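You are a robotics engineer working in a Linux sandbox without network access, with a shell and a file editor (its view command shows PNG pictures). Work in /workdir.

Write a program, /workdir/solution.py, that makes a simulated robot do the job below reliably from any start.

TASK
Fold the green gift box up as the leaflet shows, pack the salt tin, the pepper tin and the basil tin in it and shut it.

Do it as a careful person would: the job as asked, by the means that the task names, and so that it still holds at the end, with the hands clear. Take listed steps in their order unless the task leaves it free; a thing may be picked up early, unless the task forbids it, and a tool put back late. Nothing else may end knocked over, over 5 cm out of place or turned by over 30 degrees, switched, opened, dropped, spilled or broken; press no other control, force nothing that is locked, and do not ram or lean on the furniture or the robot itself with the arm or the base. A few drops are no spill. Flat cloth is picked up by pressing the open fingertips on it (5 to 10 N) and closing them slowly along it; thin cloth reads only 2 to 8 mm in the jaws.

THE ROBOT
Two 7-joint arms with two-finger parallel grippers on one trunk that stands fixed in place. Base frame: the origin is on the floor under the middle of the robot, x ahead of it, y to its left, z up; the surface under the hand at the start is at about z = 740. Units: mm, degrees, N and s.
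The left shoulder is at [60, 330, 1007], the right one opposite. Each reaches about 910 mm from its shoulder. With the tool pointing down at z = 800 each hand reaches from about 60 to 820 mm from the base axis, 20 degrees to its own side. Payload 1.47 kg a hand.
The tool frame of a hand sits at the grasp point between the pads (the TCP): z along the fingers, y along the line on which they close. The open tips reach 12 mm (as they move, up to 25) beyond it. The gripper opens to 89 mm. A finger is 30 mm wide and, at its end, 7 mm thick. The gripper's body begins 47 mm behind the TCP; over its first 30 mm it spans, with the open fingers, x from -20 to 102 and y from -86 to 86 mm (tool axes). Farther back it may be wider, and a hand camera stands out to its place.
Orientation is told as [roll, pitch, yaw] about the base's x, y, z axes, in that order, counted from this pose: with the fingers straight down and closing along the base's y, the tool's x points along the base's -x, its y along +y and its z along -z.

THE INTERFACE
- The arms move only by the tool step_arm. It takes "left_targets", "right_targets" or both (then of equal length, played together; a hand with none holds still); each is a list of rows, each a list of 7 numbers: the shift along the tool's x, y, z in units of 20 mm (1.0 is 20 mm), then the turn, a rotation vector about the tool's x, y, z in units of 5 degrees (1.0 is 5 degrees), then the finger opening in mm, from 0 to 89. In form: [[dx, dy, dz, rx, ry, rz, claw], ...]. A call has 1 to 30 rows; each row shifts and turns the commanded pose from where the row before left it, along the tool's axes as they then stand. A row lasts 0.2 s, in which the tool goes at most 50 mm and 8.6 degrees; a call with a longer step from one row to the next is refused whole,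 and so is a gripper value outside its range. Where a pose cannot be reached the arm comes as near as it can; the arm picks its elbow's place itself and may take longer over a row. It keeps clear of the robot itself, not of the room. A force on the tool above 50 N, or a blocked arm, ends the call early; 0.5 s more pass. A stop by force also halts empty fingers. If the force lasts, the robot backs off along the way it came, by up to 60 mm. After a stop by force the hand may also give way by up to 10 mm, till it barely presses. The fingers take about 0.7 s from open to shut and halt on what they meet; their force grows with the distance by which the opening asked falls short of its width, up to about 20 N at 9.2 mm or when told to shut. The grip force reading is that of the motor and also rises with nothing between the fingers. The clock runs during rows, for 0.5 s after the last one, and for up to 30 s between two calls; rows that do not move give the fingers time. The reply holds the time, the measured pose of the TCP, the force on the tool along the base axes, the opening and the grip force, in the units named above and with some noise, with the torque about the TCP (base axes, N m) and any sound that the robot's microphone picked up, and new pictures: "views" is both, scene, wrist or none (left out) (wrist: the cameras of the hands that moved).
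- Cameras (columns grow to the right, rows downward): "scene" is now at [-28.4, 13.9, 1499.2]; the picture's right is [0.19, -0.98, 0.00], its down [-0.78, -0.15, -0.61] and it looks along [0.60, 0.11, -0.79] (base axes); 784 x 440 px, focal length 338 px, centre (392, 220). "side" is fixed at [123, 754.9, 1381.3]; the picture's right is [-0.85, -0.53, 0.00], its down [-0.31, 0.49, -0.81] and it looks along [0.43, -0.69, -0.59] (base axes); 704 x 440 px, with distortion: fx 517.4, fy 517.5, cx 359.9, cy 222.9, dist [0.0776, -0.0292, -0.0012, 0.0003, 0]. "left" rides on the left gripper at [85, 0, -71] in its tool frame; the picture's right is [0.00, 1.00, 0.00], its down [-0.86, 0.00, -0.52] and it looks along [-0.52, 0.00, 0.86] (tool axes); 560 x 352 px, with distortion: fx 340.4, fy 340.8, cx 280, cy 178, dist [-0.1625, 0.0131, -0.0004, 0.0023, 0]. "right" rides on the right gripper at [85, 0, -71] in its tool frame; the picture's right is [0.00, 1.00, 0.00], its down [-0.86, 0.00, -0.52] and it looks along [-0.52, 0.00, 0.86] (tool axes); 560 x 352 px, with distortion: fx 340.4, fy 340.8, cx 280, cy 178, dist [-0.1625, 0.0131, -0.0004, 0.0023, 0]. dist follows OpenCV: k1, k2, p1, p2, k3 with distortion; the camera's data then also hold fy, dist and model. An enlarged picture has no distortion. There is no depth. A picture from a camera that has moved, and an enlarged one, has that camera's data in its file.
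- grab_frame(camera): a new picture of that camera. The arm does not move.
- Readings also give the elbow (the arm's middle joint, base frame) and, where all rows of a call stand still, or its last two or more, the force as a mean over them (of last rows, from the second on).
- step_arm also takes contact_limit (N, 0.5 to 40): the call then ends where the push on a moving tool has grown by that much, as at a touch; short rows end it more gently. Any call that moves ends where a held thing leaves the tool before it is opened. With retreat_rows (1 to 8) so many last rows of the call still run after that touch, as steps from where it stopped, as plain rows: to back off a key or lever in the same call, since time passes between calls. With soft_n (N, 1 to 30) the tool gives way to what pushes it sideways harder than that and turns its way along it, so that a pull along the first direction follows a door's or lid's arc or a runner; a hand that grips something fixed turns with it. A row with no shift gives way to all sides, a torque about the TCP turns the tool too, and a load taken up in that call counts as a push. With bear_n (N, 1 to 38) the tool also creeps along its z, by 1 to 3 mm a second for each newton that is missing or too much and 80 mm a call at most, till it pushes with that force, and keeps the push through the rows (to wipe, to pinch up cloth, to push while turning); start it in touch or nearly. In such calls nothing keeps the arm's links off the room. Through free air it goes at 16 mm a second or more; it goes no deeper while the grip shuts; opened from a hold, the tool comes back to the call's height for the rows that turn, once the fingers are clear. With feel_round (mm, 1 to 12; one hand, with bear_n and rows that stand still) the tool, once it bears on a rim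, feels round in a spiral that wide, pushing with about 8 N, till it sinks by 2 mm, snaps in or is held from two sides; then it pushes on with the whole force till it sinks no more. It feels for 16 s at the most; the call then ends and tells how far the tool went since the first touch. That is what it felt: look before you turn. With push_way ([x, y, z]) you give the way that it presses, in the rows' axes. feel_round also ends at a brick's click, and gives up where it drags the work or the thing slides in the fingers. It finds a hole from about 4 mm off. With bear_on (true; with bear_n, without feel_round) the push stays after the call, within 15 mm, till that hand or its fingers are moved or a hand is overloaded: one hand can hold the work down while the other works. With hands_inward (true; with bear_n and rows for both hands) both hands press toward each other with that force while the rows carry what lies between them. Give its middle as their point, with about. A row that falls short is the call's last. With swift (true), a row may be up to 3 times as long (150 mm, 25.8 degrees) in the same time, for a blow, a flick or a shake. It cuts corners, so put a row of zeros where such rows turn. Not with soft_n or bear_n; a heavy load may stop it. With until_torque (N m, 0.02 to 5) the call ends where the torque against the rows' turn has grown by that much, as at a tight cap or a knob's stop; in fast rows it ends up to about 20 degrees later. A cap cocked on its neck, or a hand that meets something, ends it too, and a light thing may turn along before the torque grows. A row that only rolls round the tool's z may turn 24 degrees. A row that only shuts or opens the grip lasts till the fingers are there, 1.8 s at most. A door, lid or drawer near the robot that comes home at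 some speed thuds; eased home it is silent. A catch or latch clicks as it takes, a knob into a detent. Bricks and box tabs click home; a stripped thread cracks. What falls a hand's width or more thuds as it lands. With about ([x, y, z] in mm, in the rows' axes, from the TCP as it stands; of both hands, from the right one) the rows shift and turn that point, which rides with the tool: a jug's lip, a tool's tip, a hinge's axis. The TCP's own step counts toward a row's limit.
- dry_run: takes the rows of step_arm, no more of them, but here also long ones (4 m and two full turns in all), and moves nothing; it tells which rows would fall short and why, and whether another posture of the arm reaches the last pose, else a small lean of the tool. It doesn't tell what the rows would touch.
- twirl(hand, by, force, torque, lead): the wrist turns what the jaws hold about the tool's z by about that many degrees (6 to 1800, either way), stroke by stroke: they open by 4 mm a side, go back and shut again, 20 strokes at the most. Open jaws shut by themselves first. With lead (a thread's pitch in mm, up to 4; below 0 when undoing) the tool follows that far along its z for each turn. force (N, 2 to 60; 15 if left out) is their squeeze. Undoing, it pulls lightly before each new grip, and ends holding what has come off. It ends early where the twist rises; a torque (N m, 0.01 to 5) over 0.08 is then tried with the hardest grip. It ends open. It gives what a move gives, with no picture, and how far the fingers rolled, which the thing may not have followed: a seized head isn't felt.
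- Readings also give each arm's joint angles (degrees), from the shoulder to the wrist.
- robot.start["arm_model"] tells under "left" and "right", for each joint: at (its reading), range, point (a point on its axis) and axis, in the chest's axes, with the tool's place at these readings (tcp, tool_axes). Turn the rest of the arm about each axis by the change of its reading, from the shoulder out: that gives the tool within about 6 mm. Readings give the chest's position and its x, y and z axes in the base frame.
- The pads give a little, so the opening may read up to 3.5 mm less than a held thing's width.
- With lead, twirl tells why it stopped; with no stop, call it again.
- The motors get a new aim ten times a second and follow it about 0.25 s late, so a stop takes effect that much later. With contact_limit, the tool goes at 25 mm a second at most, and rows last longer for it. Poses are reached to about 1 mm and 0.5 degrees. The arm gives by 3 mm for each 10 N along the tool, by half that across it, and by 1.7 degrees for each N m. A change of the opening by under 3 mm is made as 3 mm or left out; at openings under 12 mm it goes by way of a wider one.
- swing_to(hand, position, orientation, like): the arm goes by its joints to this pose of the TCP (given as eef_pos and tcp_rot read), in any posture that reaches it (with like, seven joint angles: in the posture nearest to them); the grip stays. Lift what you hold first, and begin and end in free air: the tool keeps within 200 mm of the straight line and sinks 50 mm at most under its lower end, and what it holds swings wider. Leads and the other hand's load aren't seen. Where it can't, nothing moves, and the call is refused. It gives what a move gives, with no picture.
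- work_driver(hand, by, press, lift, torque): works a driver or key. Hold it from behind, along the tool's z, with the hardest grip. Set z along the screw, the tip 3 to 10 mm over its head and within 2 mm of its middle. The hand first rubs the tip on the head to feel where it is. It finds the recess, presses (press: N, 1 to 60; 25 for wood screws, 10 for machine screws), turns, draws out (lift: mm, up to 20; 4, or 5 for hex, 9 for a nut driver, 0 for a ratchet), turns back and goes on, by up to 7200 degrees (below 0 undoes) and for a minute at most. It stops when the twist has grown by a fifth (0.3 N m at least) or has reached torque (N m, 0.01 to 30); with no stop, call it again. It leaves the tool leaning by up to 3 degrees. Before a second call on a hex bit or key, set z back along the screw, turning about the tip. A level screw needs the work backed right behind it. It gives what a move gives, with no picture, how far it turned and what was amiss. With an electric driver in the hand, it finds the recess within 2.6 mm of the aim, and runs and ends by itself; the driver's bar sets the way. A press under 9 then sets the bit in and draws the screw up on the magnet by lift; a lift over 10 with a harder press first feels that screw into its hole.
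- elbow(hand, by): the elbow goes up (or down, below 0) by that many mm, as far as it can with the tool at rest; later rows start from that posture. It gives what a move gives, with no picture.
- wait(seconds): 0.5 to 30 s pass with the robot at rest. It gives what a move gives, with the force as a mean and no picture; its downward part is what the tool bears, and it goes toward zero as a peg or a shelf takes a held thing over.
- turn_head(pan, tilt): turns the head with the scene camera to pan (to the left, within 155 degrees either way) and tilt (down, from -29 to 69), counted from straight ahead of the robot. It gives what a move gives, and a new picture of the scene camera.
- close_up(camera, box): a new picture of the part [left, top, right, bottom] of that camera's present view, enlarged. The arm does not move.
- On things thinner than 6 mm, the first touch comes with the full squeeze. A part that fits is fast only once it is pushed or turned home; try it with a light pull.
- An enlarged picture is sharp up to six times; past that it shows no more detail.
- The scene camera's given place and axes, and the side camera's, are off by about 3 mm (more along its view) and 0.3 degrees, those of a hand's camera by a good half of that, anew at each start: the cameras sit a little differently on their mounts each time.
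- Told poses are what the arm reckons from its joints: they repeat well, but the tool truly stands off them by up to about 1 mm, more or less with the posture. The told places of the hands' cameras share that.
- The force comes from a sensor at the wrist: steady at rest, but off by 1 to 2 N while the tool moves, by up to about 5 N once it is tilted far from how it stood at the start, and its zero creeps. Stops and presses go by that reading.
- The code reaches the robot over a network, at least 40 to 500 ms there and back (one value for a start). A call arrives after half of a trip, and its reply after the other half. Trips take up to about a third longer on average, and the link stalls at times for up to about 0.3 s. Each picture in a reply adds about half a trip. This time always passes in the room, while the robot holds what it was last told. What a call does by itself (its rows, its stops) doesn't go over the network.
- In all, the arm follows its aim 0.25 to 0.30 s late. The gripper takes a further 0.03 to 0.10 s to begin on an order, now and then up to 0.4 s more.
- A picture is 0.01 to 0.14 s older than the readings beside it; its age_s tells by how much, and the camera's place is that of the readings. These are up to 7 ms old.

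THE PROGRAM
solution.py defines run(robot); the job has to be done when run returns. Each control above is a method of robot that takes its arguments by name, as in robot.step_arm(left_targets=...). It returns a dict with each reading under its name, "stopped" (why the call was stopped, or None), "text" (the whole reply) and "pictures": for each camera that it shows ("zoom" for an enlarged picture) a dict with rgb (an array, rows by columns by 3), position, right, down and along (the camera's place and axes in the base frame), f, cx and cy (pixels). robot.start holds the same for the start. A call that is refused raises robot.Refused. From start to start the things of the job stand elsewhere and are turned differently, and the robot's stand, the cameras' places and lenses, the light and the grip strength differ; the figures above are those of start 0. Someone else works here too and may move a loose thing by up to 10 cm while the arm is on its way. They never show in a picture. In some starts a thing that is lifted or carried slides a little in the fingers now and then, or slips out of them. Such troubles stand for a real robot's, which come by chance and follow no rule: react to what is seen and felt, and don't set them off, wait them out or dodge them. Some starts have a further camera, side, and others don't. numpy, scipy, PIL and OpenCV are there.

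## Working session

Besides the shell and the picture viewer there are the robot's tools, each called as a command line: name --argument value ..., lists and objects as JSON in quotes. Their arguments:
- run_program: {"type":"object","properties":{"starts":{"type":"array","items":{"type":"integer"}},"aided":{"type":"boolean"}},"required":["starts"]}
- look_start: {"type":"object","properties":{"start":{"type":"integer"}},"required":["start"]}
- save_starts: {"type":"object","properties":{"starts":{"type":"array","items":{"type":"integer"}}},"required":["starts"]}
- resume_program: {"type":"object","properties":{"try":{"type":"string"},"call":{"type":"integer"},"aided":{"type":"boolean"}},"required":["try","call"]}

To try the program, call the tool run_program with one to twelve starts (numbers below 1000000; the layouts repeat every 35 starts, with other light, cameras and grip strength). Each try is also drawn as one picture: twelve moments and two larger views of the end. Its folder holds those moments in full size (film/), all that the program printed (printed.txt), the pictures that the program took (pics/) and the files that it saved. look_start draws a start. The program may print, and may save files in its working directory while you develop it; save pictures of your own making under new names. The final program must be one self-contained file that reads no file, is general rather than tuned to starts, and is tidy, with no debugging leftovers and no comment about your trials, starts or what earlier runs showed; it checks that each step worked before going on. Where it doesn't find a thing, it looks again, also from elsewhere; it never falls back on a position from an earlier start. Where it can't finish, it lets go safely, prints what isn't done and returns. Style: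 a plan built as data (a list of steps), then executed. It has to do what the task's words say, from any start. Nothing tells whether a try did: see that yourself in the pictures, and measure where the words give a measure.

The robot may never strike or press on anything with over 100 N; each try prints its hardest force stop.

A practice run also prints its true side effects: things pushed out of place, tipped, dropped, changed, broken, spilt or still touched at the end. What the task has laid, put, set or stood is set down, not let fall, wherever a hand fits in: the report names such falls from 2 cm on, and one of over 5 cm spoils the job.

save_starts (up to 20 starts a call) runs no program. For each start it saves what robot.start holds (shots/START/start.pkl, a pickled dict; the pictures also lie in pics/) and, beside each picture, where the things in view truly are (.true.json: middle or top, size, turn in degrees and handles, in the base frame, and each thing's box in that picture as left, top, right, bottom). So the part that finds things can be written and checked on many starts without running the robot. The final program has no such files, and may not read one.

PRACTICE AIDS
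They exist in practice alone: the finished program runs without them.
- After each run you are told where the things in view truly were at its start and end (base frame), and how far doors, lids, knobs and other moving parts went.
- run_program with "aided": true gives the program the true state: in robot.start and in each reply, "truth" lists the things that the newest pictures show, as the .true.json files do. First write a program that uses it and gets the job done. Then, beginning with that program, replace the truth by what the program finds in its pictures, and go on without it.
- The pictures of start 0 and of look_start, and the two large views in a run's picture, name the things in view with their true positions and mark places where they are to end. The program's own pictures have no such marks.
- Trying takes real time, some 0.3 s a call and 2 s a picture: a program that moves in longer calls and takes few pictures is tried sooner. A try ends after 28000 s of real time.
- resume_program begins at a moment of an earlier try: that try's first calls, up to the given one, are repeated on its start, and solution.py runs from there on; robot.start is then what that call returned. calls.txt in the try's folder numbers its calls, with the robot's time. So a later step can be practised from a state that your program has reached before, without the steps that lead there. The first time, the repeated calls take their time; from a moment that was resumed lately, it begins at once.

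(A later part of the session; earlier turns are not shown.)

run_program --starts '[70,71,73,74,77,82,83,84,85,86,87,89]' --aided true

```text
start 70: the program ran to its end; ended at 1175 s after 558 calls; force stops 0; side effects: none; picture: runs/090_start70/film.png
truly, at the start (base frame, mm): green gift box middle [633.0, 2.0, 741.0], turned 40.0 degrees; salt tin middle [478.0, 387.0, 749.0], turned -159.0 degrees; green gift box inside top [631.0, 5.0, 743.0], turned 40.0 degrees; pepper tin middle [525.0, -264.0, 749.0], turned 123.0 degrees; basil tin middle [675.0, -268.0, 749.0], turned -125.0 degrees; green gift box left inner wall middle [489.0, -121.0, 741.0], turned to 0.0 degrees (shut 90.0, open 0.0); green gift box left wall top middle [515.0, -99.0, 741.0], turned to 0.0 degrees (shut 90.0, open 0.0); green gift box left lid wing middle [447.0, 66.0, 741.0], turned to 0.0 degrees (shut 90.0, open 0.0); green gift box tuck flap middle [471.0, 192.0, 741.0], turned to -0.0 degrees (shut 90.0, open 0.0); green gift box left outer wall middle [542.0, -76.0, 741.0], turned to -0.0 degrees (shut 90.0, open 0.0); green gift box left front ear middle [605.0, -133.0, 741.0], turned to -0.0 degrees (shut 90.0, open 0.0); green gift box lid middle [523.0, 131.0, 741.0], turned to -0.0 degrees (shut 90.0, open 0.0); green gift box left back ear middle [496.0, -5.0, 741.0], turned to 0.0 degrees (shut 90.0, open 0.0); green gift box back wall middle [578.0, 67.0, 741.0], turned to -0.0 degrees (shut 90.0, open 0.0); green gift box right lid wing middle [599.0, 196.0, 741.0], turned to 0.0 degrees (shut 90.0, open 0.0); green gift box front wall middle [689.0, -63.0, 741.0], turned to 0.0 degrees (shut 90.0, open 0.0)
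truly, at the end (base frame, mm): green gift box middle [477.0, 16.0, 741.0], turned -92.0 degrees; salt tin middle [486.0, 60.0, 752.0], turned 177.0 degrees; green gift box inside top [481.0, 16.0, 743.0], turned -92.0 degrees; pepper tin middle [484.0, -27.0, 752.0], turned 179.0 degrees; basil tin middle [480.0, 16.0, 752.0], turned -2.0 degrees; green gift box left wall top middle [480.0, 102.0, 804.0], turned to 92.9 degrees (shut 90.0, open 0.0); green gift box left outer wall middle [480.0, 105.0, 773.0], turned to 89.6 degrees (shut 90.0, open 0.0); green gift box left front ear middle [449.0, 102.0, 772.0], turned to 89.5 degrees (shut 90.0, open 0.0); green gift box left lid wing middle [481.0, 93.0, 779.0], turned to 90.3 degrees (shut 90.0, open 0.0); green gift box right wall top middle [475.0, -69.0, 804.0], turned to 92.4 degrees (shut 90.0, open 0.0); green gift box left inner wall middle [480.0, 98.0, 773.0], turned to 86.5 degrees (shut 90.0, open 0.0); green gift box left back ear middle [509.0, 101.0, 771.0], turned to 89.5 degrees (shut 90.0, open 0.0); green gift box right outer wall middle [475.0, -72.0, 773.0], turned to 89.6 degrees (shut 90.0, open 0.0); green gift box right front ear middle [444.0, -68.0, 772.0], turned to 89.5 degrees (shut 90.0, open 0.0); green gift box right lid wing middle [476.0, -61.0, 779.0], turned to 89.0 degrees (shut 90.0, open 0.0); green gift box right inner wall middle [475.0, -65.0, 773.0], turned to 87.0 degrees (shut 90.0, open 0.0)
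truly, parts that move: green gift box left inner wall turns from 90 (shut) to 0 (open) degrees: 0 at the start, 0 to 118.3 on the way, 86.5 at the end; green gift box left wall top turns from 90 (shut) to 0 (open) degrees: 0 at the start, 0 to 94 on the way, 92.9 at the end; green gift box left lid wing turns from 90 (shut) to 0 (open) degrees: 0 at the start, 0 to 152.1 on the way, 90.3 at the end; green gift box tuck flap turns from 90 (shut) to 0 (open) degrees: -0 at the start, -0.5 to 120.8 on the way, 88.2 at the end; green gift box left outer wall turns from 90 (shut) to 0 (open) degrees: -0 at the start, -0 to 90.4 on the way, 89.6 at the end; green gift box left front ear turns from 90 (shut) to 0 (open) degrees: -0 at the start, -29.9 to 144.8 on the way, 89.5 at the end; green gift box lid turns from 90 (shut) to 0 (open) degrees: -0 at the start, -38.4 to 91.4 on the way, 91.4 at the end; green gift box left back ear turns from 90 (shut) to 0 (open) degrees: 0 at the start, -1.3 to 151.6 on the way, 89.5 at the end
ok 558

start 71: the program ran to its end; ended at 1209 s after 595 calls; force stops 0; side effects: none; picture: runs/090_start71/film.png
truly, at the start (base frame, mm): green gift box middle [528.0, 142.0, 741.0], turned -97.0 degrees; salt tin middle [709.0, 336.0, 749.0], turned -150.0 degrees; green gift box inside top [532.0, 141.0, 743.0], turned -97.0 degrees; pepper tin middle [610.0, -196.0, 749.0], turned -70.0 degrees; basil tin middle [698.0, -133.0, 749.0], turned 118.0 degrees; green gift box right inner wall middle [504.0, -46.0, 741.0], turned to 0.0 degrees (shut 90.0, open 0.0); green gift box right wall top middle [508.0, -12.0, 741.0], turned to 0.0 degrees (shut 90.0, open 0.0); green gift box right outer wall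 middle [513.0, 23.0, 741.0], turned to -0.0 degrees (shut 90.0, open 0.0); green gift box right front ear middle [431.0, 45.0, 741.0], turned to -0.0 degrees (shut 90.0, open 0.0); green gift box right back ear middle [598.0, 23.0, 741.0], turned to 0.0 degrees (shut 90.0, open 0.0); green gift box left front ear middle [459.0, 260.0, 741.0], turned to -0.0 degrees (shut 90.0, open 0.0); green gift box front wall middle [444.0, 153.0, 741.0], turned to 0.0 degrees (shut 90.0, open 0.0); green gift box left outer wall middle [543.0, 261.0, 741.0], turned to -0.0 degrees (shut 90.0, open 0.0); green gift box right lid wing middle [683.0, 21.0, 741.0], turned to 0.0 degrees (shut 90.0, open 0.0); green gift box left wall top middle [548.0, 295.0, 741.0], turned to 0.0 degrees (shut 90.0, open 0.0); green gift box left inner wall middle [552.0, 329.0, 741.0], turned to 0.0 degrees (shut 90.0, open 0.0)
truly, at the end (base frame, mm): green gift box middle [480.0, 49.0, 741.0], turned -90.0 degrees; salt tin middle [485.0, 92.0, 752.0], turned 179.0 degrees; green gift box inside top [484.0, 49.0, 743.0], turned -90.0 degrees; pepper tin middle [486.0, 5.0, 752.0], turned 0.0 degrees; basil tin middle [486.0, 50.0, 752.0], turned 180.0 degrees; green gift box left wall top middle [480.0, 134.0, 805.0], turned to 89.2 degrees (shut 90.0, open 0.0); green gift box left outer wall middle [480.0, 138.0, 773.0], turned to 89.6 degrees (shut 90.0, open 0.0); green gift box left front ear middle [450.0, 134.0, 772.0], turned to 89.5 degrees (shut 90.0, open 0.0); green gift box left lid wing middle [481.0, 126.0, 779.0], turned to 89.2 degrees (shut 90.0, open 0.0); green gift box left inner wall middle [480.0, 130.0, 774.0], turned to 90.2 degrees (shut 90.0, open 0.0); green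 gift box left back ear middle [510.0, 134.0, 771.0], turned to 89.5 degrees (shut 90.0, open 0.0); green gift box lid middle [480.0, 49.0, 802.0], turned to 91.3 degrees (shut 90.0, open 0.0); green gift box right wall top middle [479.0, -36.0, 804.0], turned to 90.7 degrees (shut 90.0, open 0.0); green gift box front wall middle [425.0, 49.0, 773.0], turned to 89.3 degrees (shut 90.0, open 0.0); green gift box tuck flap middle [428.0, 49.0, 772.0], turned to 88.3 degrees (shut 90.0, open 0.0); green gift box right outer wall middle [479.0, -39.0, 773.0], turned to 89.6 degrees (shut 90.0, open 0.0)
truly, parts that move: green gift box right inner wall turns from 90 (shut) to 0 (open) degrees: 0 at the start, 0 to 117.2 on the way, 88.6 at the end; green gift box right wall top turns from 90 (shut) to 0 (open) degrees: 0 at the start, 0 to 92 on the way, 90.7 at the end; green gift box right outer wall turns from 90 (shut) to 0 (open) degrees: -0 at the start, -0 to 90.4 on the way, 89.6 at the end; green gift box right front ear turns from 90 (shut) to 0 (open) degrees: -0 at the start, -32.1 to 146.6 on the way, 89.5 at the end; green gift box right back ear turns from 90 (shut) to 0 (open) degrees: 0 at the start, -0.7 to 153.6 on the way, 89.5 at the end; green gift box left front ear turns from 90 (shut) to 0 (open) degrees: -0 at the start, -32.1 to 144.9 on the way, 89.5 at the end; green gift box front wall turns from 90 (shut) to 0 (open) degrees: 0 at the start, 0 to 148 on the way, 89.3 at the end; green gift box left outer wall turns from 90 (shut) to 0 (open) degrees: -0 at the start, -0 to 90.4 on the way, 89.6 at the end
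Trouble in 'pack the pepper tin': the right hand has no proper hold
Trouble in 'pack the pepper tin': the right hand has no proper hold
ok 595

start 73: the program ran to its end; ended at 1135 s after 562 calls; force stops 0; side effects: none; picture: runs/090_start73/film.png
truly, at the start (base frame, mm): green gift box middle [604.0, 56.0, 741.0], turned 167.0 degrees; salt tin middle [568.0, 242.0, 749.0], turned 45.0 degrees; green gift box inside top [603.0, 52.0, 743.0], turned 167.0 degrees; pepper tin middle [529.0, -367.0, 749.0], turned -86.0 degrees; basil tin middle [745.0, -308.0, 749.0], turned 163.0 degrees; green gift box right wall top middle [453.0, 90.0, 741.0], turned to -0.0 degrees (shut 90.0, open 0.0); green gift box right inner wall middle [419.0, 97.0, 741.0], turned to 0.0 degrees (shut 90.0, open 0.0); green gift box right outer wall middle [487.0, 82.0, 741.0], turned to -0.0 degrees (shut 90.0, open 0.0); green gift box right front ear middle [516.0, 162.0, 741.0], turned to -0.0 degrees (shut 90.0, open 0.0); green gift box right back ear middle [479.0, -2.0, 741.0], turned to 0.0 degrees (shut 90.0, open 0.0); green gift box front wall middle [623.0, 139.0, 741.0], turned to 0.0 degrees (shut 90.0, open 0.0); green gift box back wall middle [585.0, -28.0, 741.0], turned to -0.0 degrees (shut 90.0, open 0.0); green gift box right lid wing middle [469.0, -88.0, 741.0], turned to 0.0 degrees (shut 90.0, open 0.0); green gift box tuck flap middle [548.0, -188.0, 741.0], turned to -0.0 degrees (shut 90.0, open 0.0); green gift box lid middle [566.0, -110.0, 741.0], turned to -0.0 degrees (shut 90.0, open 0.0); green gift box left front ear middle [728.0, 113.0, 741.0], turned to -0.0 degrees (shut 90.0, open 0.0)
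truly, at the end (base frame, mm): green gift box middle [475.0, -27.0, 741.0], turned -91.0 degrees; salt tin middle [482.0, 11.0, 752.0], turned -3.0 degrees; green gift box inside top [479.0, -27.0, 743.0], turned -91.0 degrees; pepper tin middle [481.0, -72.0, 752.0], turned -1.0 degrees; basil tin middle [483.0, -30.0, 752.0], turned 178.0 degrees; green gift box right wall top middle [473.0, -112.0, 804.0], turned to 90.8 degrees (shut 90.0, open 0.0); green gift box right outer wall middle [473.0, -116.0, 773.0], turned to 89.6 degrees (shut 90.0, open 0.0); green gift box right front ear middle [443.0, -112.0, 772.0], turned to 89.5 degrees (shut 90.0, open 0.0); green gift box right lid wing middle [475.0, -104.0, 779.0], turned to 89.0 degrees (shut 90.0, open 0.0); green gift box right inner wall middle [473.0, -108.0, 773.0], turned to 88.5 degrees (shut 90.0, open 0.0); green gift box right back ear middle [503.0, -113.0, 771.0], turned to 89.5 degrees (shut 90.0, open 0.0); green gift box left wall top middle [476.0, 58.0, 804.0], turned to 93.4 degrees (shut 90.0, open 0.0); green gift box left outer wall middle [476.0, 61.0, 773.0], turned to 89.6 degrees (shut 90.0, open 0.0); green gift box left front ear middle [446.0, 59.0, 772.0], turned to 89.5 degrees (shut 90.0, open 0.0); green gift box left lid wing middle [478.0, 50.0, 779.0], turned to 90.7 degrees (shut 90.0, open 0.0); green gift box left inner wall middle [476.0, 54.0, 773.0], turned to 86.0 degrees (shut 90.0, open 0.0)
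truly, parts that move: green gift box right wall top turns from 90 (shut) to 0 (open) degrees: -0 at the start, -0 to 92 on the way, 90.8 at the end; green gift box right inner wall turns from 90 (shut) to 0 (open) degrees: 0 at the start, 0 to 114.9 on the way, 88.5 at the end; green gift box right outer wall turns from 90 (shut) to 0 (open) degrees: -0 at the start, -0 to 90.4 on the way, 89.6 at the end; green gift box right front ear turns from 90 (shut) to 0 (open) degrees: -0 at the start, -30.8 to 146.1 on the way, 89.5 at the end; green gift box right back ear turns from 90 (shut) to 0 (open) degrees: 0 at the start, -0.8 to 152.6 on the way, 89.5 at the end; green gift box front wall turns from 90 (shut) to 0 (open) degrees: 0 at the start, 0 to 147.7 on the way, 89.3 at the end; green gift box back wall turns from 90 (shut) to 0 (open) degrees: -0 at the start, -0 to 134.8 on the way, 91 at the end; green gift box right lid wing turns from 90 (shut) to 0 (open) degrees: 0 at the start, -2.1 to 149.4 on the way, 89 at the end
ok 562

start 74: the program ran to its end; ended at 1199 s after 589 calls; force stops 1, the hardest at 50 N; side effects: none; picture: runs/090_start74/film.png
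truly, at the start (base frame, mm): green gift box middle [516.0, 43.0, 741.0], turned -33.0 degrees; salt tin middle [458.0, 357.0, 749.0], turned 99.0 degrees; green gift box inside top [518.0, 46.0, 743.0], turned -33.0 degrees; pepper tin middle [570.0, -216.0, 749.0], turned 127.0 degrees; basil tin middle [444.0, -220.0, 749.0], turned -122.0 degrees; green gift box left back ear middle [471.0, 173.0, 741.0], turned to 0.0 degrees (shut 90.0, open 0.0); green gift box left wall top middle [386.0, 128.0, 741.0], turned to -0.0 degrees (shut 90.0, open 0.0); green gift box left outer wall middle [415.0, 109.0, 741.0], turned to -0.0 degrees (shut 90.0, open 0.0); green gift box left inner wall middle [357.0, 146.0, 741.0], turned to 0.0 degrees (shut 90.0, open 0.0); green gift box left lid wing middle [525.0, 240.0, 741.0], turned to 0.0 degrees (shut 90.0, open 0.0); green gift box back wall middle [563.0, 115.0, 741.0], turned to -0.0 degrees (shut 90.0, open 0.0); green gift box left front ear middle [379.0, 32.0, 741.0], turned to -0.0 degrees (shut 90.0, open 0.0); green gift box lid middle [608.0, 185.0, 741.0], turned to -0.0 degrees (shut 90.0, open 0.0); green gift box front wall middle [469.0, -28.0, 741.0], turned to 0.0 degrees (shut 90.0, open 0.0); green gift box right front ear middle [561.0, -87.0, 741.0], turned to -0.0 degrees (shut 90.0, open 0.0); green gift box tuck flap middle [652.0, 252.0, 741.0], turned to -0.0 degrees (shut 90.0, open 0.0)
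truly, at the end (base frame, mm): green gift box middle [475.0, 49.0, 741.0], turned -93.0 degrees; salt tin middle [485.0, 92.0, 752.0], turned -5.0 degrees; green gift box inside top [479.0, 49.0, 743.0], turned -93.0 degrees; pepper tin middle [482.0, 8.0, 752.0], turned 177.0 degrees; basil tin middle [478.0, 50.0, 752.0], turned -4.0 degrees; green gift box left wall top middle [480.0, 134.0, 805.0], turned to 89.0 degrees (shut 90.0, open 0.0); green gift box left front ear middle [450.0, 136.0, 772.0], turned to 89.5 degrees (shut 90.0, open 0.0); green gift box left outer wall middle [481.0, 137.0, 773.0], turned to 89.6 degrees (shut 90.0, open 0.0); green gift box left lid wing middle [481.0, 126.0, 779.0], turned to 89.1 degrees (shut 90.0, open 0.0); green gift box left inner wall middle [480.0, 130.0, 774.0], turned to 90.3 degrees (shut 90.0, open 0.0); green gift box left back ear middle [510.0, 132.0, 771.0], turned to 89.5 degrees (shut 90.0, open 0.0); green gift box lid middle [476.0, 49.0, 802.0], turned to 91.3 degrees (shut 90.0, open 0.0); green gift box right wall top middle [470.0, -36.0, 805.0], turned to 90.4 degrees (shut 90.0, open 0.0); green gift box front wall middle [421.0, 52.0, 773.0], turned to 89.2 degrees (shut 90.0, open 0.0); green gift box tuck flap middle [424.0, 52.0, 772.0], turned to 88.2 degrees (shut 90.0, open 0.0); green gift box right outer wall middle [470.0, -40.0, 773.0], turned to 89.6 degrees (shut 90.0, open 0.0)
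truly, parts that move: green gift box left back ear turns from 90 (shut) to 0 (open) degrees: 0 at the start, -0.3 to 149.9 on the way, 89.5 at the end; green gift box left wall top turns from 90 (shut) to 0 (open) degrees: -0 at the start, -0 to 92.5 on the way, 89 at the end; green gift box left outer wall turns from 90 (shut) to 0 (open) degrees: -0 at the start, -0 to 90.4 on the way, 89.6 at the end; green gift box left inner wall turns from 90 (shut) to 0 (open) degrees: 0 at the start, 0 to 115.2 on the way, 90.3 at the end; green gift box left lid wing turns from 90 (shut) to 0 (open) degrees: 0 at the start, 0 to 150.3 on the way, 89.1 at the end; green gift box back wall turns from 90 (shut) to 0 (open) degrees: -0 at the start, -0.1 to 134.4 on the way, 91.2 at the end; green gift box left front ear turns from 90 (shut) to 0 (open) degrees: -0 at the start, -28.3 to 145.1 on the way, 89.5 at the end; green gift box lid turns from 90 (shut) to 0 (open) degrees: -0 at the start, -37.9 to 91.3 on the way, 91.3 at the end
Trouble in 'turn the blank square': stopped in row 8 (left hand): the force on the tool passed its limit at 50 N (the readings are from after the stop); the commanded pose is now the measured one
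ok 589

start 77: the program ran to its end; ended at 1191 s after 544 calls; force stops 0; side effects: none; picture: runs/090_start77/film.png
truly, at the start (base frame, mm): green gift box middle [506.0, -75.0, 741.0], turned -106.0 degrees; salt tin middle [451.0, 314.0, 749.0], turned 22.0 degrees; green gift box inside top [509.0, -76.0, 743.0], turned -106.0 degrees; pepper tin middle [569.0, -309.0, 749.0], turned -62.0 degrees; basil tin middle [741.0, -289.0, 749.0], turned -97.0 degrees; green gift box left front ear middle [455.0, 53.0, 741.0], turned to -0.0 degrees (shut 90.0, open 0.0); green gift box left inner wall middle [558.0, 107.0, 741.0], turned to 0.0 degrees (shut 90.0, open 0.0); green gift box left wall top middle [549.0, 74.0, 741.0], turned to 0.0 degrees (shut 90.0, open 0.0); green gift box left outer wall middle [539.0, 40.0, 741.0], turned to -0.0 degrees (shut 90.0, open 0.0); green gift box right inner wall middle [453.0, -257.0, 741.0], turned to 0.0 degrees (shut 90.0, open 0.0); green gift box right wall top middle [462.0, -224.0, 741.0], turned to 0.0 degrees (shut 90.0, open 0.0); green gift box right outer wall middle [472.0, -190.0, 741.0], turned to -0.0 degrees (shut 90.0, open 0.0); green gift box front wall middle [424.0, -51.0, 741.0], turned to 0.0 degrees (shut 90.0, open 0.0); green gift box right back ear middle [556.0, -203.0, 741.0], turned to 0.0 degrees (shut 90.0, open 0.0); green gift box left back ear middle [617.0, 6.0, 741.0], turned to 0.0 degrees (shut 90.0, open 0.0); green gift box right front ear middle [394.0, -156.0, 741.0], turned to -0.0 degrees (shut 90.0, open 0.0)
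truly, at the end (base frame, mm): green gift box middle [474.0, -1.0, 741.0], turned -91.0 degrees; salt tin middle [481.0, 44.0, 752.0], turned -2.0 degrees; green gift box inside top [478.0, -1.0, 743.0], turned -91.0 degrees; basil tin middle [478.0, 0.0, 752.0], turned -2.0 degrees; green gift box right wall top middle [473.0, -86.0, 804.0], turned to 91.5 degrees (shut 90.0, open 0.0); green gift box left wall top middle [476.0, 84.0, 805.0], turned to 88.3 degrees (shut 90.0, open 0.0); green gift box right outer wall middle [473.0, -89.0, 773.0], turned to 89.6 degrees (shut 90.0, open 0.0); green gift box left outer wall middle [476.0, 88.0, 773.0], turned to 89.6 degrees (shut 90.0, open 0.0); green gift box left front ear middle [446.0, 85.0, 772.0], turned to 89.5 degrees (shut 90.0, open 0.0); green gift box right front ear middle [442.0, -85.0, 772.0], turned to 89.5 degrees (shut 90.0, open 0.0); green gift box right lid wing middle [474.0, -77.0, 779.0], turned to 91.3 degrees (shut 90.0, open 0.0); green gift box right inner wall middle [473.0, -82.0, 773.0], turned to 87.9 degrees (shut 90.0, open 0.0); green gift box left lid wing middle [477.0, 77.0, 779.0], turned to 89.1 degrees (shut 90.0, open 0.0); green gift box left inner wall middle [476.0, 81.0, 774.0], turned to 91.1 degrees (shut 90.0, open 0.0); green gift box right back ear middle [502.0, -86.0, 771.0], turned to 89.5 degrees (shut 90.0, open 0.0); green gift box left back ear middle [506.0, 84.0, 771.0], turned to 89.5 degrees (shut 90.0, open 0.0)
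truly, parts that move: green gift box left front ear turns from 90 (shut) to 0 (open) degrees: -0 at the start, -27.4 to 145.8 on the way, 89.5 at the end; green gift box left inner wall turns from 90 (shut) to 0 (open) degrees: 0 at the start, 0 to 120.7 on the way, 91.1 at the end; green gift box left wall top turns from 90 (shut) to 0 (open) degrees: 0 at the start, 0 to 92 on the way, 88.3 at the end; green gift box left outer wall turns from 90 (shut) to 0 (open) degrees: -0 at the start, -0 to 90.4 on the way, 89.6 at the end; green gift box right inner wall turns from 90 (shut) to 0 (open) degrees: 0 at the start, 0 to 116.2 on the way, 87.9 at the end; green gift box right wall top turns from 90 (shut) to 0 (open) degrees: 0 at the start, 0 to 92.5 on the way, 91.5 at the end; green gift box right outer wall turns from 90 (shut) to 0 (open) degrees: -0 at the start, -0 to 90.4 on the way, 89.6 at the end; green gift box front wall turns from 90 (shut) to 0 (open) degrees: 0 at the start, 0 to 146.3 on the way, 89.3 at the end
ok 544

start 82: the program ran to its end; ended at 1203 s after 578 calls; force stops 0; side effects: none; picture: runs/090_start82/film.png
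truly, at the start (base frame, mm): green gift box middle [561.0, 48.0, 741.0], turned -37.0 degrees; salt tin middle [457.0, 231.0, 749.0], turned -25.0 degrees; green gift box inside top [563.0, 52.0, 743.0], turned -37.0 degrees; pepper tin middle [722.0, -286.0, 749.0], turned 45.0 degrees; basil tin middle [455.0, -413.0, 749.0], turned -82.0 degrees; green gift box left outer wall middle [465.0, 120.0, 741.0], turned to -0.0 degrees (shut 90.0, open 0.0); green gift box left wall top middle [437.0, 141.0, 741.0], turned to 0.0 degrees (shut 90.0, open 0.0); green gift box left back ear middle [524.0, 181.0, 741.0], turned to 0.0 degrees (shut 90.0, open 0.0); green gift box left inner wall middle [409.0, 161.0, 741.0], turned to 0.0 degrees (shut 90.0, open 0.0); green gift box left front ear middle [424.0, 46.0, 741.0], turned to -0.0 degrees (shut 90.0, open 0.0); green gift box back wall middle [612.0, 117.0, 741.0], turned to -0.0 degrees (shut 90.0, open 0.0); green gift box front wall middle [510.0, -20.0, 741.0], turned to 0.0 degrees (shut 90.0, open 0.0); green gift box left lid wing middle [582.0, 244.0, 741.0], turned to 0.0 degrees (shut 90.0, open 0.0); green gift box lid middle [662.0, 185.0, 741.0], turned to -0.0 degrees (shut 90.0, open 0.0); green gift box right outer wall middle [657.0, -23.0, 741.0], turned to -0.0 degrees (shut 90.0, open 0.0); green gift box right back ear middle [699.0, 51.0, 741.0], turned to 0.0 degrees (shut 90.0, open 0.0)
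truly, at the end (base frame, mm): green gift box middle [480.0, -23.0, 741.0], turned -91.0 degrees; salt tin middle [485.0, 22.0, 752.0], turned -2.0 degrees; green gift box inside top [484.0, -23.0, 743.0], turned -91.0 degrees; basil tin middle [484.0, -21.0, 752.0], turned -1.0 degrees; green gift box right wall top middle [478.0, -108.0, 804.0], turned to 90.7 degrees (shut 90.0, open 0.0); green gift box right outer wall middle [478.0, -112.0, 773.0], turned to 89.6 degrees (shut 90.0, open 0.0); green gift box right front ear middle [448.0, -108.0, 772.0], turned to 89.5 degrees (shut 90.0, open 0.0); green gift box right lid wing middle [479.0, -100.0, 779.0], turned to 89.8 degrees (shut 90.0, open 0.0); green gift box right inner wall middle [478.0, -105.0, 773.0], turned to 88.7 degrees (shut 90.0, open 0.0); green gift box right back ear middle [508.0, -109.0, 771.0], turned to 89.5 degrees (shut 90.0, open 0.0); green gift box left wall top middle [482.0, 62.0, 805.0], turned to 89.5 degrees (shut 90.0, open 0.0); green gift box left outer wall middle [482.0, 65.0, 773.0], turned to 89.6 degrees (shut 90.0, open 0.0); green gift box left front ear middle [451.0, 63.0, 772.0], turned to 89.5 degrees (shut 90.0, open 0.0); green gift box left lid wing middle [483.0, 54.0, 779.0], turned to 89.1 degrees (shut 90.0, open 0.0); green gift box left inner wall middle [482.0, 58.0, 774.0], turned to 89.9 degrees (shut 90.0, open 0.0); green gift box left back ear middle [511.0, 61.0, 771.0], turned to 89.5 degrees (shut 90.0, open 0.0)
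truly, parts that move: green gift box left outer wall turns from 90 (shut) to 0 (open) degrees: -0 at the start, -0 to 90.4 on the way, 89.6 at the end; green gift box left wall top turns from 90 (shut) to 0 (open) degrees: 0 at the start, 0 to 92.2 on the way, 89.5 at the end; green gift box left back ear turns from 90 (shut) to 0 (open) degrees: 0 at the start, -1.4 to 147.3 on the way, 89.5 at the end; green gift box left inner wall turns from 90 (shut) to 0 (open) degrees: 0 at the start, 0 to 110.6 on the way, 89.9 at the end; green gift box left front ear turns from 90 (shut) to 0 (open) degrees: -0 at the start, -26.1 to 145.4 on the way, 89.5 at the end; green gift box back wall turns from 90 (shut) to 0 (open) degrees: -0 at the start, -0 to 135.9 on the way, 91.1 at the end; green gift box front wall turns from 90 (shut) to 0 (open) degrees: 0 at the start, 0 to 145.8 on the way, 89.3 at the end; green gift box left lid wing turns from 90 (shut) to 0 (open) degrees: 0 at the start, 0 to 148.7 on the way, 89.1 at the end
ok 578

start 83: the program ran to its end; ended at 1104 s after 560 calls; force stops 0; side effects: none; picture: runs/090_start83/film.png
truly, at the start (base frame, mm): green gift box middle [541.0, -7.0, 741.0], turned -86.0 degrees; salt tin middle [442.0, 332.0, 749.0], turned -103.0 degrees; green gift box inside top [545.0, -7.0, 743.0], turned -86.0 degrees; pepper tin middle [388.0, -139.0, 749.0], turned -172.0 degrees; basil tin middle [446.0, -287.0, 749.0], turned -50.0 degrees; green gift box right front ear middle [463.0, -121.0, 741.0], turned to -0.0 degrees (shut 90.0, open 0.0); green gift box left front ear middle [450.0, 97.0, 741.0], turned to -0.0 degrees (shut 90.0, open 0.0); green gift box left wall top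 middle [531.0, 148.0, 741.0], turned to 0.0 degrees (shut 90.0, open 0.0); green gift box left inner wall middle [529.0, 182.0, 741.0], turned to 0.0 degrees (shut 90.0, open 0.0); green gift box right inner wall middle [552.0, -196.0, 741.0], turned to 0.0 degrees (shut 90.0, open 0.0); green gift box left outer wall middle [533.0, 113.0, 741.0], turned to -0.0 degrees (shut 90.0, open 0.0); green gift box right wall top middle [550.0, -161.0, 741.0], turned to 0.0 degrees (shut 90.0, open 0.0); green gift box right outer wall middle [548.0, -127.0, 741.0], turned to -0.0 degrees (shut 90.0, open 0.0); green gift box front wall middle [456.0, -12.0, 741.0], turned to 0.0 degrees (shut 90.0, open 0.0); green gift box left back ear middle [618.0, 107.0, 741.0], turned to 0.0 degrees (shut 90.0, open 0.0); green gift box right back ear middle [631.0, -110.0, 741.0], turned to 0.0 degrees (shut 90.0, open 0.0)
truly, at the end (base frame, mm): green gift box middle [474.0, 25.0, 741.0], turned -92.0 degrees; salt tin middle [486.0, 72.0, 752.0], turned 177.0 degrees; green gift box inside top [478.0, 25.0, 743.0], turned -92.0 degrees; pepper tin middle [482.0, -13.0, 752.0], turned 180.0 degrees; basil tin middle [480.0, 28.0, 752.0], turned -1.0 degrees; green gift box left wall top middle [477.0, 110.0, 805.0], turned to 89.0 degrees (shut 90.0, open 0.0); green gift box left outer wall middle [477.0, 114.0, 773.0], turned to 89.6 degrees (shut 90.0, open 0.0); green gift box left front ear middle [446.0, 111.0, 772.0], turned to 89.5 degrees (shut 90.0, open 0.0); green gift box left lid wing middle [478.0, 102.0, 779.0], turned to 90.0 degrees (shut 90.0, open 0.0); green gift box left inner wall middle [477.0, 107.0, 774.0], turned to 90.4 degrees (shut 90.0, open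 0.0); green gift box left back ear middle [506.0, 109.0, 771.0], turned to 89.5 degrees (shut 90.0, open 0.0); green gift box right wall top middle [471.0, -60.0, 804.0], turned to 92.2 degrees (shut 90.0, open 0.0); green gift box right outer wall middle [471.0, -63.0, 773.0], turned to 89.6 degrees (shut 90.0, open 0.0); green gift box right front ear middle [441.0, -59.0, 772.0], turned to 89.5 degrees (shut 90.0, open 0.0); green gift box right lid wing middle [473.0, -52.0, 779.0], turned to 89.9 degrees (shut 90.0, open 0.0); green gift box right inner wall middle [471.0, -56.0, 773.0], turned to 87.1 degrees (shut 90.0, open 0.0)
truly, parts that move: green gift box right front ear turns from 90 (shut) to 0 (open) degrees: -0 at the start, -30.3 to 145.1 on the way, 89.5 at the end; green gift box left front ear turns from 90 (shut) to 0 (open) degrees: -0 at the start, -30.3 to 145.3 on the way, 89.5 at the end; green gift box left wall top turns from 90 (shut) to 0 (open) degrees: 0 at the start, 0 to 91.6 on the way, 89 at the end; green gift box left inner wall turns from 90 (shut) to 0 (open) degrees: 0 at the start, 0 to 115.3 on the way, 90.4 at the end; green gift box right inner wall turns from 90 (shut) to 0 (open) degrees: 0 at the start, 0 to 113.8 on the way, 87.1 at the end; green gift box left outer wall turns from 90 (shut) to 0 (open) degrees: -0 at the start, -0 to 90.4 on the way, 89.6 at the end; green gift box right wall top turns from 90 (shut) to 0 (open) degrees: 0 at the start, 0 to 93.3 on the way, 92.2 at the end; green gift box right outer wall turns from 90 (shut) to 0 (open) degrees: -0 at the start, -0 to 90.4 on the way, 89.6 at the end
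ok 560

start 84: the program ran to its end; ended at 1317 s after 619 calls; force stops 0; side effects: none; picture: runs/090_start84/film.png
truly, at the start (base frame, mm): green gift box middle [569.0, 35.0, 741.0], turned -99.0 degrees; salt tin middle [443.0, 321.0, 749.0], turned 96.0 degrees; green gift box inside top [573.0, 34.0, 743.0], turned -99.0 degrees; pepper tin middle [631.0, -245.0, 749.0], turned 132.0 degrees; basil tin middle [789.0, -235.0, 749.0], turned -109.0 degrees; green gift box left front ear middle [504.0, 156.0, 741.0], turned to -0.0 degrees (shut 90.0, open 0.0); green gift box front wall middle [485.0, 49.0, 741.0], turned to 0.0 degrees (shut 90.0, open 0.0); green gift box left outer wall middle [589.0, 153.0, 741.0], turned to -0.0 degrees (shut 90.0, open 0.0); green gift box left wall top middle [594.0, 188.0, 741.0], turned to 0.0 degrees (shut 90.0, open 0.0); green gift box right inner wall middle [539.0, -152.0, 741.0], turned to 0.0 degrees (shut 90.0, open 0.0); green gift box right front ear middle [469.0, -59.0, 741.0], turned to -0.0 degrees (shut 90.0, open 0.0); green gift box right wall top middle [545.0, -118.0, 741.0], turned to 0.0 degrees (shut 90.0, open 0.0); green gift box left inner wall middle [600.0, 222.0, 741.0], turned to 0.0 degrees (shut 90.0, open 0.0); green gift box right outer wall middle [550.0, -83.0, 741.0], turned to -0.0 degrees (shut 90.0, open 0.0); green gift box left back ear middle [670.0, 129.0, 741.0], turned to 0.0 degrees (shut 90.0, open 0.0); green gift box right back ear middle [635.0, -86.0, 741.0], turned to 0.0 degrees (shut 90.0, open 0.0)
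truly, at the end (base frame, mm): green gift box middle [469.0, 41.0, 741.0], turned -88.0 degrees; salt tin middle [475.0, 87.0, 752.0], turned 1.0 degrees; green gift box inside top [473.0, 41.0, 743.0], turned -88.0 degrees; pepper tin middle [480.0, 0.0, 752.0], turned -176.0 degrees; basil tin middle [473.0, 42.0, 752.0], turned 2.0 degrees; green gift box left wall top middle [466.0, 126.0, 804.0], turned to 93.1 degrees (shut 90.0, open 0.0); green gift box left outer wall middle [466.0, 129.0, 773.0], turned to 89.6 degrees (shut 90.0, open 0.0); green gift box left front ear middle [435.0, 125.0, 772.0], turned to 89.5 degrees (shut 90.0, open 0.0); green gift box left lid wing middle [467.0, 118.0, 779.0], turned to 89.6 degrees (shut 90.0, open 0.0); green gift box left inner wall middle [466.0, 122.0, 773.0], turned to 86.2 degrees (shut 90.0, open 0.0); green gift box left back ear middle [495.0, 127.0, 771.0], turned to 89.5 degrees (shut 90.0, open 0.0); green gift box right wall top middle [473.0, -44.0, 804.0], turned to 92.4 degrees (shut 90.0, open 0.0); green gift box lid middle [469.0, 41.0, 802.0], turned to 91.4 degrees (shut 90.0, open 0.0); green gift box right outer wall middle [473.0, -48.0, 773.0], turned to 89.6 degrees (shut 90.0, open 0.0); green gift box right front ear middle [442.0, -45.0, 772.0], turned to 89.5 degrees (shut 90.0, open 0.0); green gift box right lid wing middle [473.0, -36.0, 779.0], turned to 89.0 degrees (shut 90.0, open 0.0)
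truly, parts that move: green gift box left front ear turns from 90 (shut) to 0 (open) degrees: -0 at the start, -32.7 to 147.1 on the way, 89.5 at the end; green gift box front wall turns from 90 (shut) to 0 (open) degrees: 0 at the start, 0 to 148.2 on the way, 89.3 at the end; green gift box left outer wall turns from 90 (shut) to 0 (open) degrees: -0 at the start, -1.4 to 90.4 on the way, 89.6 at the end; green gift box left wall top turns from 90 (shut) to 0 (open) degrees: 0 at the start, 0 to 94.3 on the way, 93.1 at the end; green gift box right inner wall turns from 90 (shut) to 0 (open) degrees: 0 at the start, 0 to 115.4 on the way, 87 at the end; green gift box right front ear turns from 90 (shut) to 0 (open) degrees: -0 at the start, -32.7 to 145.2 on the way, 89.5 at the end; green gift box right wall top turns from 90 (shut) to 0 (open) degrees: 0 at the start, 0 to 93.5 on the way, 92.4 at the end; green gift box left inner wall turns from 90 (shut) to 0 (open) degrees: 0 at the start, 0 to 115.7 on the way, 86.2 at the end
Trouble in 'fold the left side up and latch it': the left wall's tabs did not click
ok 619

start 85: the program ran to its end; ended at 1261 s after 596 calls; force stops 0; side effects: none; picture: runs/090_start85/film.png
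truly, at the start (base frame, mm): green gift box middle [545.0, 0.0, 741.0], turned 145.0 degrees; salt tin middle [592.0, 256.0, 749.0], turned -141.0 degrees; green gift box inside top [543.0, -4.0, 743.0], turned 145.0 degrees; pepper tin middle [495.0, -321.0, 749.0], turned 110.0 degrees; basil tin middle [671.0, -231.0, 749.0], turned 122.0 degrees; green gift box left lid wing middle [530.0, -197.0, 741.0], turned to 0.0 degrees (shut 90.0, open 0.0); green gift box tuck flap middle [402.0, -205.0, 741.0], turned to -0.0 degrees (shut 90.0, open 0.0); green gift box lid middle [448.0, -140.0, 741.0], turned to -0.0 degrees (shut 90.0, open 0.0); green gift box left back ear middle [586.0, -132.0, 741.0], turned to 0.0 degrees (shut 90.0, open 0.0); green gift box back wall middle [496.0, -71.0, 741.0], turned to -0.0 degrees (shut 90.0, open 0.0); green gift box right inner wall middle [390.0, 108.0, 741.0], turned to -0.0 degrees (shut 90.0, open 0.0); green gift box right front ear middle [504.0, 131.0, 741.0], turned to -0.0 degrees (shut 90.0, open 0.0); green gift box right wall top middle [418.0, 88.0, 741.0], turned to -0.0 degrees (shut 90.0, open 0.0); green gift box right outer wall middle [446.0, 68.0, 741.0], turned to -0.0 degrees (shut 90.0, open 0.0); green gift box right lid wing middle [366.0, -82.0, 741.0], turned to 0.0 degrees (shut 90.0, open 0.0); green gift box left outer wall middle [643.0, -69.0, 741.0], turned to -0.0 degrees (shut 90.0, open 0.0)
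truly, at the end (base frame, mm): green gift box middle [474.0, -29.0, 741.0], turned -91.0 degrees; salt tin middle [481.0, 11.0, 752.0], turned 178.0 degrees; pepper tin middle [480.0, -72.0, 752.0], turned -180.0 degrees; basil tin middle [478.0, -30.0, 752.0], turned 179.0 degrees; green gift box right wall top middle [473.0, -114.0, 804.0], turned to 90.6 degrees (shut 90.0, open 0.0); green gift box right outer wall middle [473.0, -118.0, 773.0], turned to 89.6 degrees (shut 90.0, open 0.0); green gift box right lid wing middle [474.0, -106.0, 779.0], turned to 89.8 degrees (shut 90.0, open 0.0); green gift box right inner wall middle [473.0, -111.0, 773.0], turned to 88.8 degrees (shut 90.0, open 0.0); green gift box right back ear middle [502.0, -115.0, 771.0], turned to 89.5 degrees (shut 90.0, open 0.0); green gift box left wall top middle [475.0, 56.0, 804.0], turned to 93.1 degrees (shut 90.0, open 0.0); green gift box left outer wall middle [475.0, 59.0, 773.0], turned to 89.6 degrees (shut 90.0, open 0.0); green gift box left front ear middle [444.0, 56.0, 772.0], turned to 89.5 degrees (shut 90.0, open 0.0); green gift box left inner wall middle [475.0, 52.0, 773.0], turned to 86.3 degrees (shut 90.0, open 0.0); green gift box left lid wing middle [476.0, 47.0, 779.0], turned to 90.9 degrees (shut 90.0, open 0.0); green gift box lid middle [474.0, -29.0, 802.0], turned to 91.5 degrees (shut 90.0, open 0.0); green gift box left back ear middle [504.0, 56.0, 771.0], turned to 89.5 degrees (shut 90.0, open 0.0)
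truly, parts that move: green gift box left lid wing turns from 90 (shut) to 0 (open) degrees: 0 at the start, 0 to 153.2 on the way, 90.9 at the end; green gift box tuck flap turns from 90 (shut) to 0 (open) degrees: -0 at the start, -1.2 to 118.2 on the way, 88.1 at the end; green gift box lid turns from 90 (shut) to 0 (open) degrees: -0 at the start, -37.2 to 91.5 on the way, 91.5 at the end; green gift box left back ear turns from 90 (shut) to 0 (open) degrees: 0 at the start, -1.4 to 150.1 on the way, 89.5 at the end; green gift box back wall turns from 90 (shut) to 0 (open) degrees: -0 at the start, -0.1 to 135.8 on the way, 91.1 at the end; green gift box right inner wall turns from 90 (shut) to 0 (open) degrees: -0 at the start, -0 to 116.3 on the way, 88.8 at the end; green gift box right front ear turns from 90 (shut) to 0 (open) degrees: -0 at the start, -27.9 to 147.6 on the way, 89.5 at the end; green gift box right wall top turns from 90 (shut) to 0 (open) degrees: -0 at the start, -0 to 91.8 on the way, 90.6 at the end
ok 596

start 86: the program ran to its end; ended at 965 s after 492 calls; force stops 0; side effects: none; picture: runs/090_start86/film.png
truly, at the start (base frame, mm): green gift box middle [617.0, -42.0, 741.0], turned -159.0 degrees; salt tin middle [560.0, 167.0, 749.0], turned 120.0 degrees; green gift box inside top [619.0, -45.0, 743.0], turned -159.0 degrees; pepper tin middle [641.0, -375.0, 749.0], turned 2.0 degrees; basil tin middle [465.0, -356.0, 749.0], turned -151.0 degrees; green gift box right lid wing middle [584.0, -236.0, 741.0], turned to 0.0 degrees (shut 90.0, open 0.0); green gift box right front ear middle [486.0, -2.0, 741.0], turned to -0.0 degrees (shut 90.0, open 0.0); green gift box right back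 ear middle [546.0, -159.0, 741.0], turned to 0.0 degrees (shut 90.0, open 0.0); green gift box right inner wall middle [441.0, -109.0, 741.0], turned to 0.0 degrees (shut 90.0, open 0.0); green gift box right wall top middle [473.0, -97.0, 741.0], turned to 0.0 degrees (shut 90.0, open 0.0); green gift box front wall middle [587.0, 38.0, 741.0], turned to 0.0 degrees (shut 90.0, open 0.0); green gift box right outer wall middle [505.0, -84.0, 741.0], turned to -0.0 degrees (shut 90.0, open 0.0); green gift box tuck flap middle [706.0, -275.0, 741.0], turned to -0.0 degrees (shut 90.0, open 0.0); green gift box lid middle [678.0, -200.0, 741.0], turned to -0.0 degrees (shut 90.0, open 0.0); green gift box back wall middle [648.0, -122.0, 741.0], turned to -0.0 degrees (shut 90.0, open 0.0)
truly, at the end (base frame, mm): green gift box middle [486.0, -50.0, 741.0], turned -107.0 degrees; salt tin middle [518.0, 2.0, 752.0], turned -17.0 degrees; green gift box inside top [490.0, -51.0, 743.0], turned -107.0 degrees; pepper tin middle [641.0, -375.0, 749.0], turned 2.0 degrees; basil tin middle [465.0, -356.0, 749.0], turned -151.0 degrees; green gift box right lid wing middle [507.0, -138.0, 862.0], turned to 87.8 degrees (shut 90.0, open 0.0); green gift box right wall top middle [461.0, -131.0, 805.0], turned to 89.2 degrees (shut 90.0, open 0.0); green gift box tuck flap middle [545.0, -68.0, 923.0], turned to 65.9 degrees (shut 90.0, open 0.0); green gift box right outer wall middle [460.0, -135.0, 773.0], turned to 89.6 degrees (shut 90.0, open 0.0); green gift box right back ear middle [489.0, -140.0, 771.0], turned to 89.5 degrees (shut 90.0, open 0.0); green gift box right inner wall middle [462.0, -128.0, 774.0], turned to 90.1 degrees (shut 90.0, open 0.0);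 green gift box right front ear middle [432.0, -122.0, 772.0], turned to 89.5 degrees (shut 90.0, open 0.0); green gift box lid middle [551.0, -70.0, 855.0], turned to -16.9 degrees (shut 90.0, open 0.0); green gift box back wall middle [537.0, -66.0, 773.0], turned to 90.4 degrees (shut 90.0, open 0.0); green gift box left wall top middle [511.0, 31.0, 805.0], turned to 89.5 degrees (shut 90.0, open 0.0); green gift box left lid wing middle [553.0, 10.0, 862.0], turned to 89.4 degrees (shut 90.0, open 0.0)
truly, parts that move: green gift box right lid wing turns from 90 (shut) to 0 (open) degrees: 0 at the start, -1.7 to 149.1 on the way, 87.8 at the end; green gift box right front ear turns from 90 (shut) to 0 (open) degrees: -0 at the start, -34.2 to 147.1 on the way, 89.5 at the end; green gift box right back ear turns from 90 (shut) to 0 (open) degrees: 0 at the start, -0.4 to 151.8 on the way, 89.5 at the end; green gift box right inner wall turns from 90 (shut) to 0 (open) degrees: 0 at the start, 0 to 117.4 on the way, 90.1 at the end; green gift box right wall top turns from 90 (shut) to 0 (open) degrees: 0 at the start, 0 to 91.2 on the way, 89.2 at the end; green gift box front wall turns from 90 (shut) to 0 (open) degrees: 0 at the start, 0 to 148.5 on the way, 89.5 at the end; green gift box right outer wall turns from 90 (shut) to 0 (open) degrees: -0 at the start, -0 to 90.4 on the way, 89.6 at the end; green gift box tuck flap turns from 90 (shut) to 0 (open) degrees: -0 at the start, -1.2 to 119.2 on the way, 65.9 at the end
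Not done: 17 slide the salt tin to -55 mm from the middle

start 87: the program ran to its end; ended at 1256 s after 652 calls; force stops 0; side effects: none; picture: runs/090_start87/film.png
truly, at the start (base frame, mm): green gift box middle [495.0, 134.0, 741.0], turned -106.0 degrees; salt tin middle [329.0, 372.0, 749.0], turned -136.0 degrees; green gift box inside top [499.0, 133.0, 743.0], turned -106.0 degrees; pepper tin middle [633.0, -155.0, 749.0], turned -141.0 degrees; basil tin middle [359.0, -103.0, 749.0], turned 96.0 degrees; green gift box right inner wall middle [443.0, -48.0, 741.0], turned to 0.0 degrees (shut 90.0, open 0.0); green gift box right wall top middle [452.0, -15.0, 741.0], turned to 0.0 degrees (shut 90.0, open 0.0); green gift box left front ear middle [445.0, 262.0, 741.0], turned to -0.0 degrees (shut 90.0, open 0.0); green gift box right outer wall middle [462.0, 19.0, 741.0], turned to -0.0 degrees (shut 90.0, open 0.0); green gift box front wall middle [413.0, 158.0, 741.0], turned to 0.0 degrees (shut 90.0, open 0.0); green gift box right back ear middle [546.0, 6.0, 741.0], turned to 0.0 degrees (shut 90.0, open 0.0); green gift box right front ear middle [384.0, 53.0, 741.0], turned to -0.0 degrees (shut 90.0, open 0.0); green gift box left outer wall middle [529.0, 249.0, 741.0], turned to -0.0 degrees (shut 90.0, open 0.0); green gift box left wall top middle [538.0, 283.0, 741.0], turned to 0.0 degrees (shut 90.0, open 0.0); green gift box left inner wall middle [548.0, 316.0, 741.0], turned to 0.0 degrees (shut 90.0, open 0.0); green gift box right lid wing middle [630.0, -9.0, 741.0], turned to 0.0 degrees (shut 90.0, open 0.0)
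truly, at the end (base frame, mm): green gift box middle [477.0, 48.0, 741.0], turned -91.0 degrees; salt tin middle [486.0, 93.0, 752.0], turned 177.0 degrees; green gift box inside top [481.0, 48.0, 743.0], turned -91.0 degrees; pepper tin middle [485.0, 10.0, 752.0], turned -1.0 degrees; basil tin middle [484.0, 51.0, 752.0], turned 178.0 degrees; green gift box left wall top middle [479.0, 133.0, 804.0], turned to 92.8 degrees (shut 90.0, open 0.0); green gift box left outer wall middle [479.0, 137.0, 773.0], turned to 89.6 degrees (shut 90.0, open 0.0); green gift box left front ear middle [449.0, 134.0, 772.0], turned to 89.5 degrees (shut 90.0, open 0.0); green gift box left lid wing middle [480.0, 125.0, 779.0], turned to 89.0 degrees (shut 90.0, open 0.0); green gift box left inner wall middle [479.0, 129.0, 773.0], turned to 86.5 degrees (shut 90.0, open 0.0); green gift box left back ear middle [509.0, 132.0, 771.0], turned to 89.5 degrees (shut 90.0, open 0.0); green gift box lid middle [477.0, 48.0, 802.0], turned to 91.4 degrees (shut 90.0, open 0.0); green gift box right wall top middle [475.0, -37.0, 804.0], turned to 93.2 degrees (shut 90.0, open 0.0); green gift box front wall middle [423.0, 49.0, 773.0], turned to 89.3 degrees (shut 90.0, open 0.0); green gift box tuck flap middle [426.0, 49.0, 772.0], turned to 88.1 degrees (shut 90.0, open 0.0); green gift box right outer wall middle [475.0, -40.0, 773.0], turned to 89.6 degrees (shut 90.0, open 0.0)
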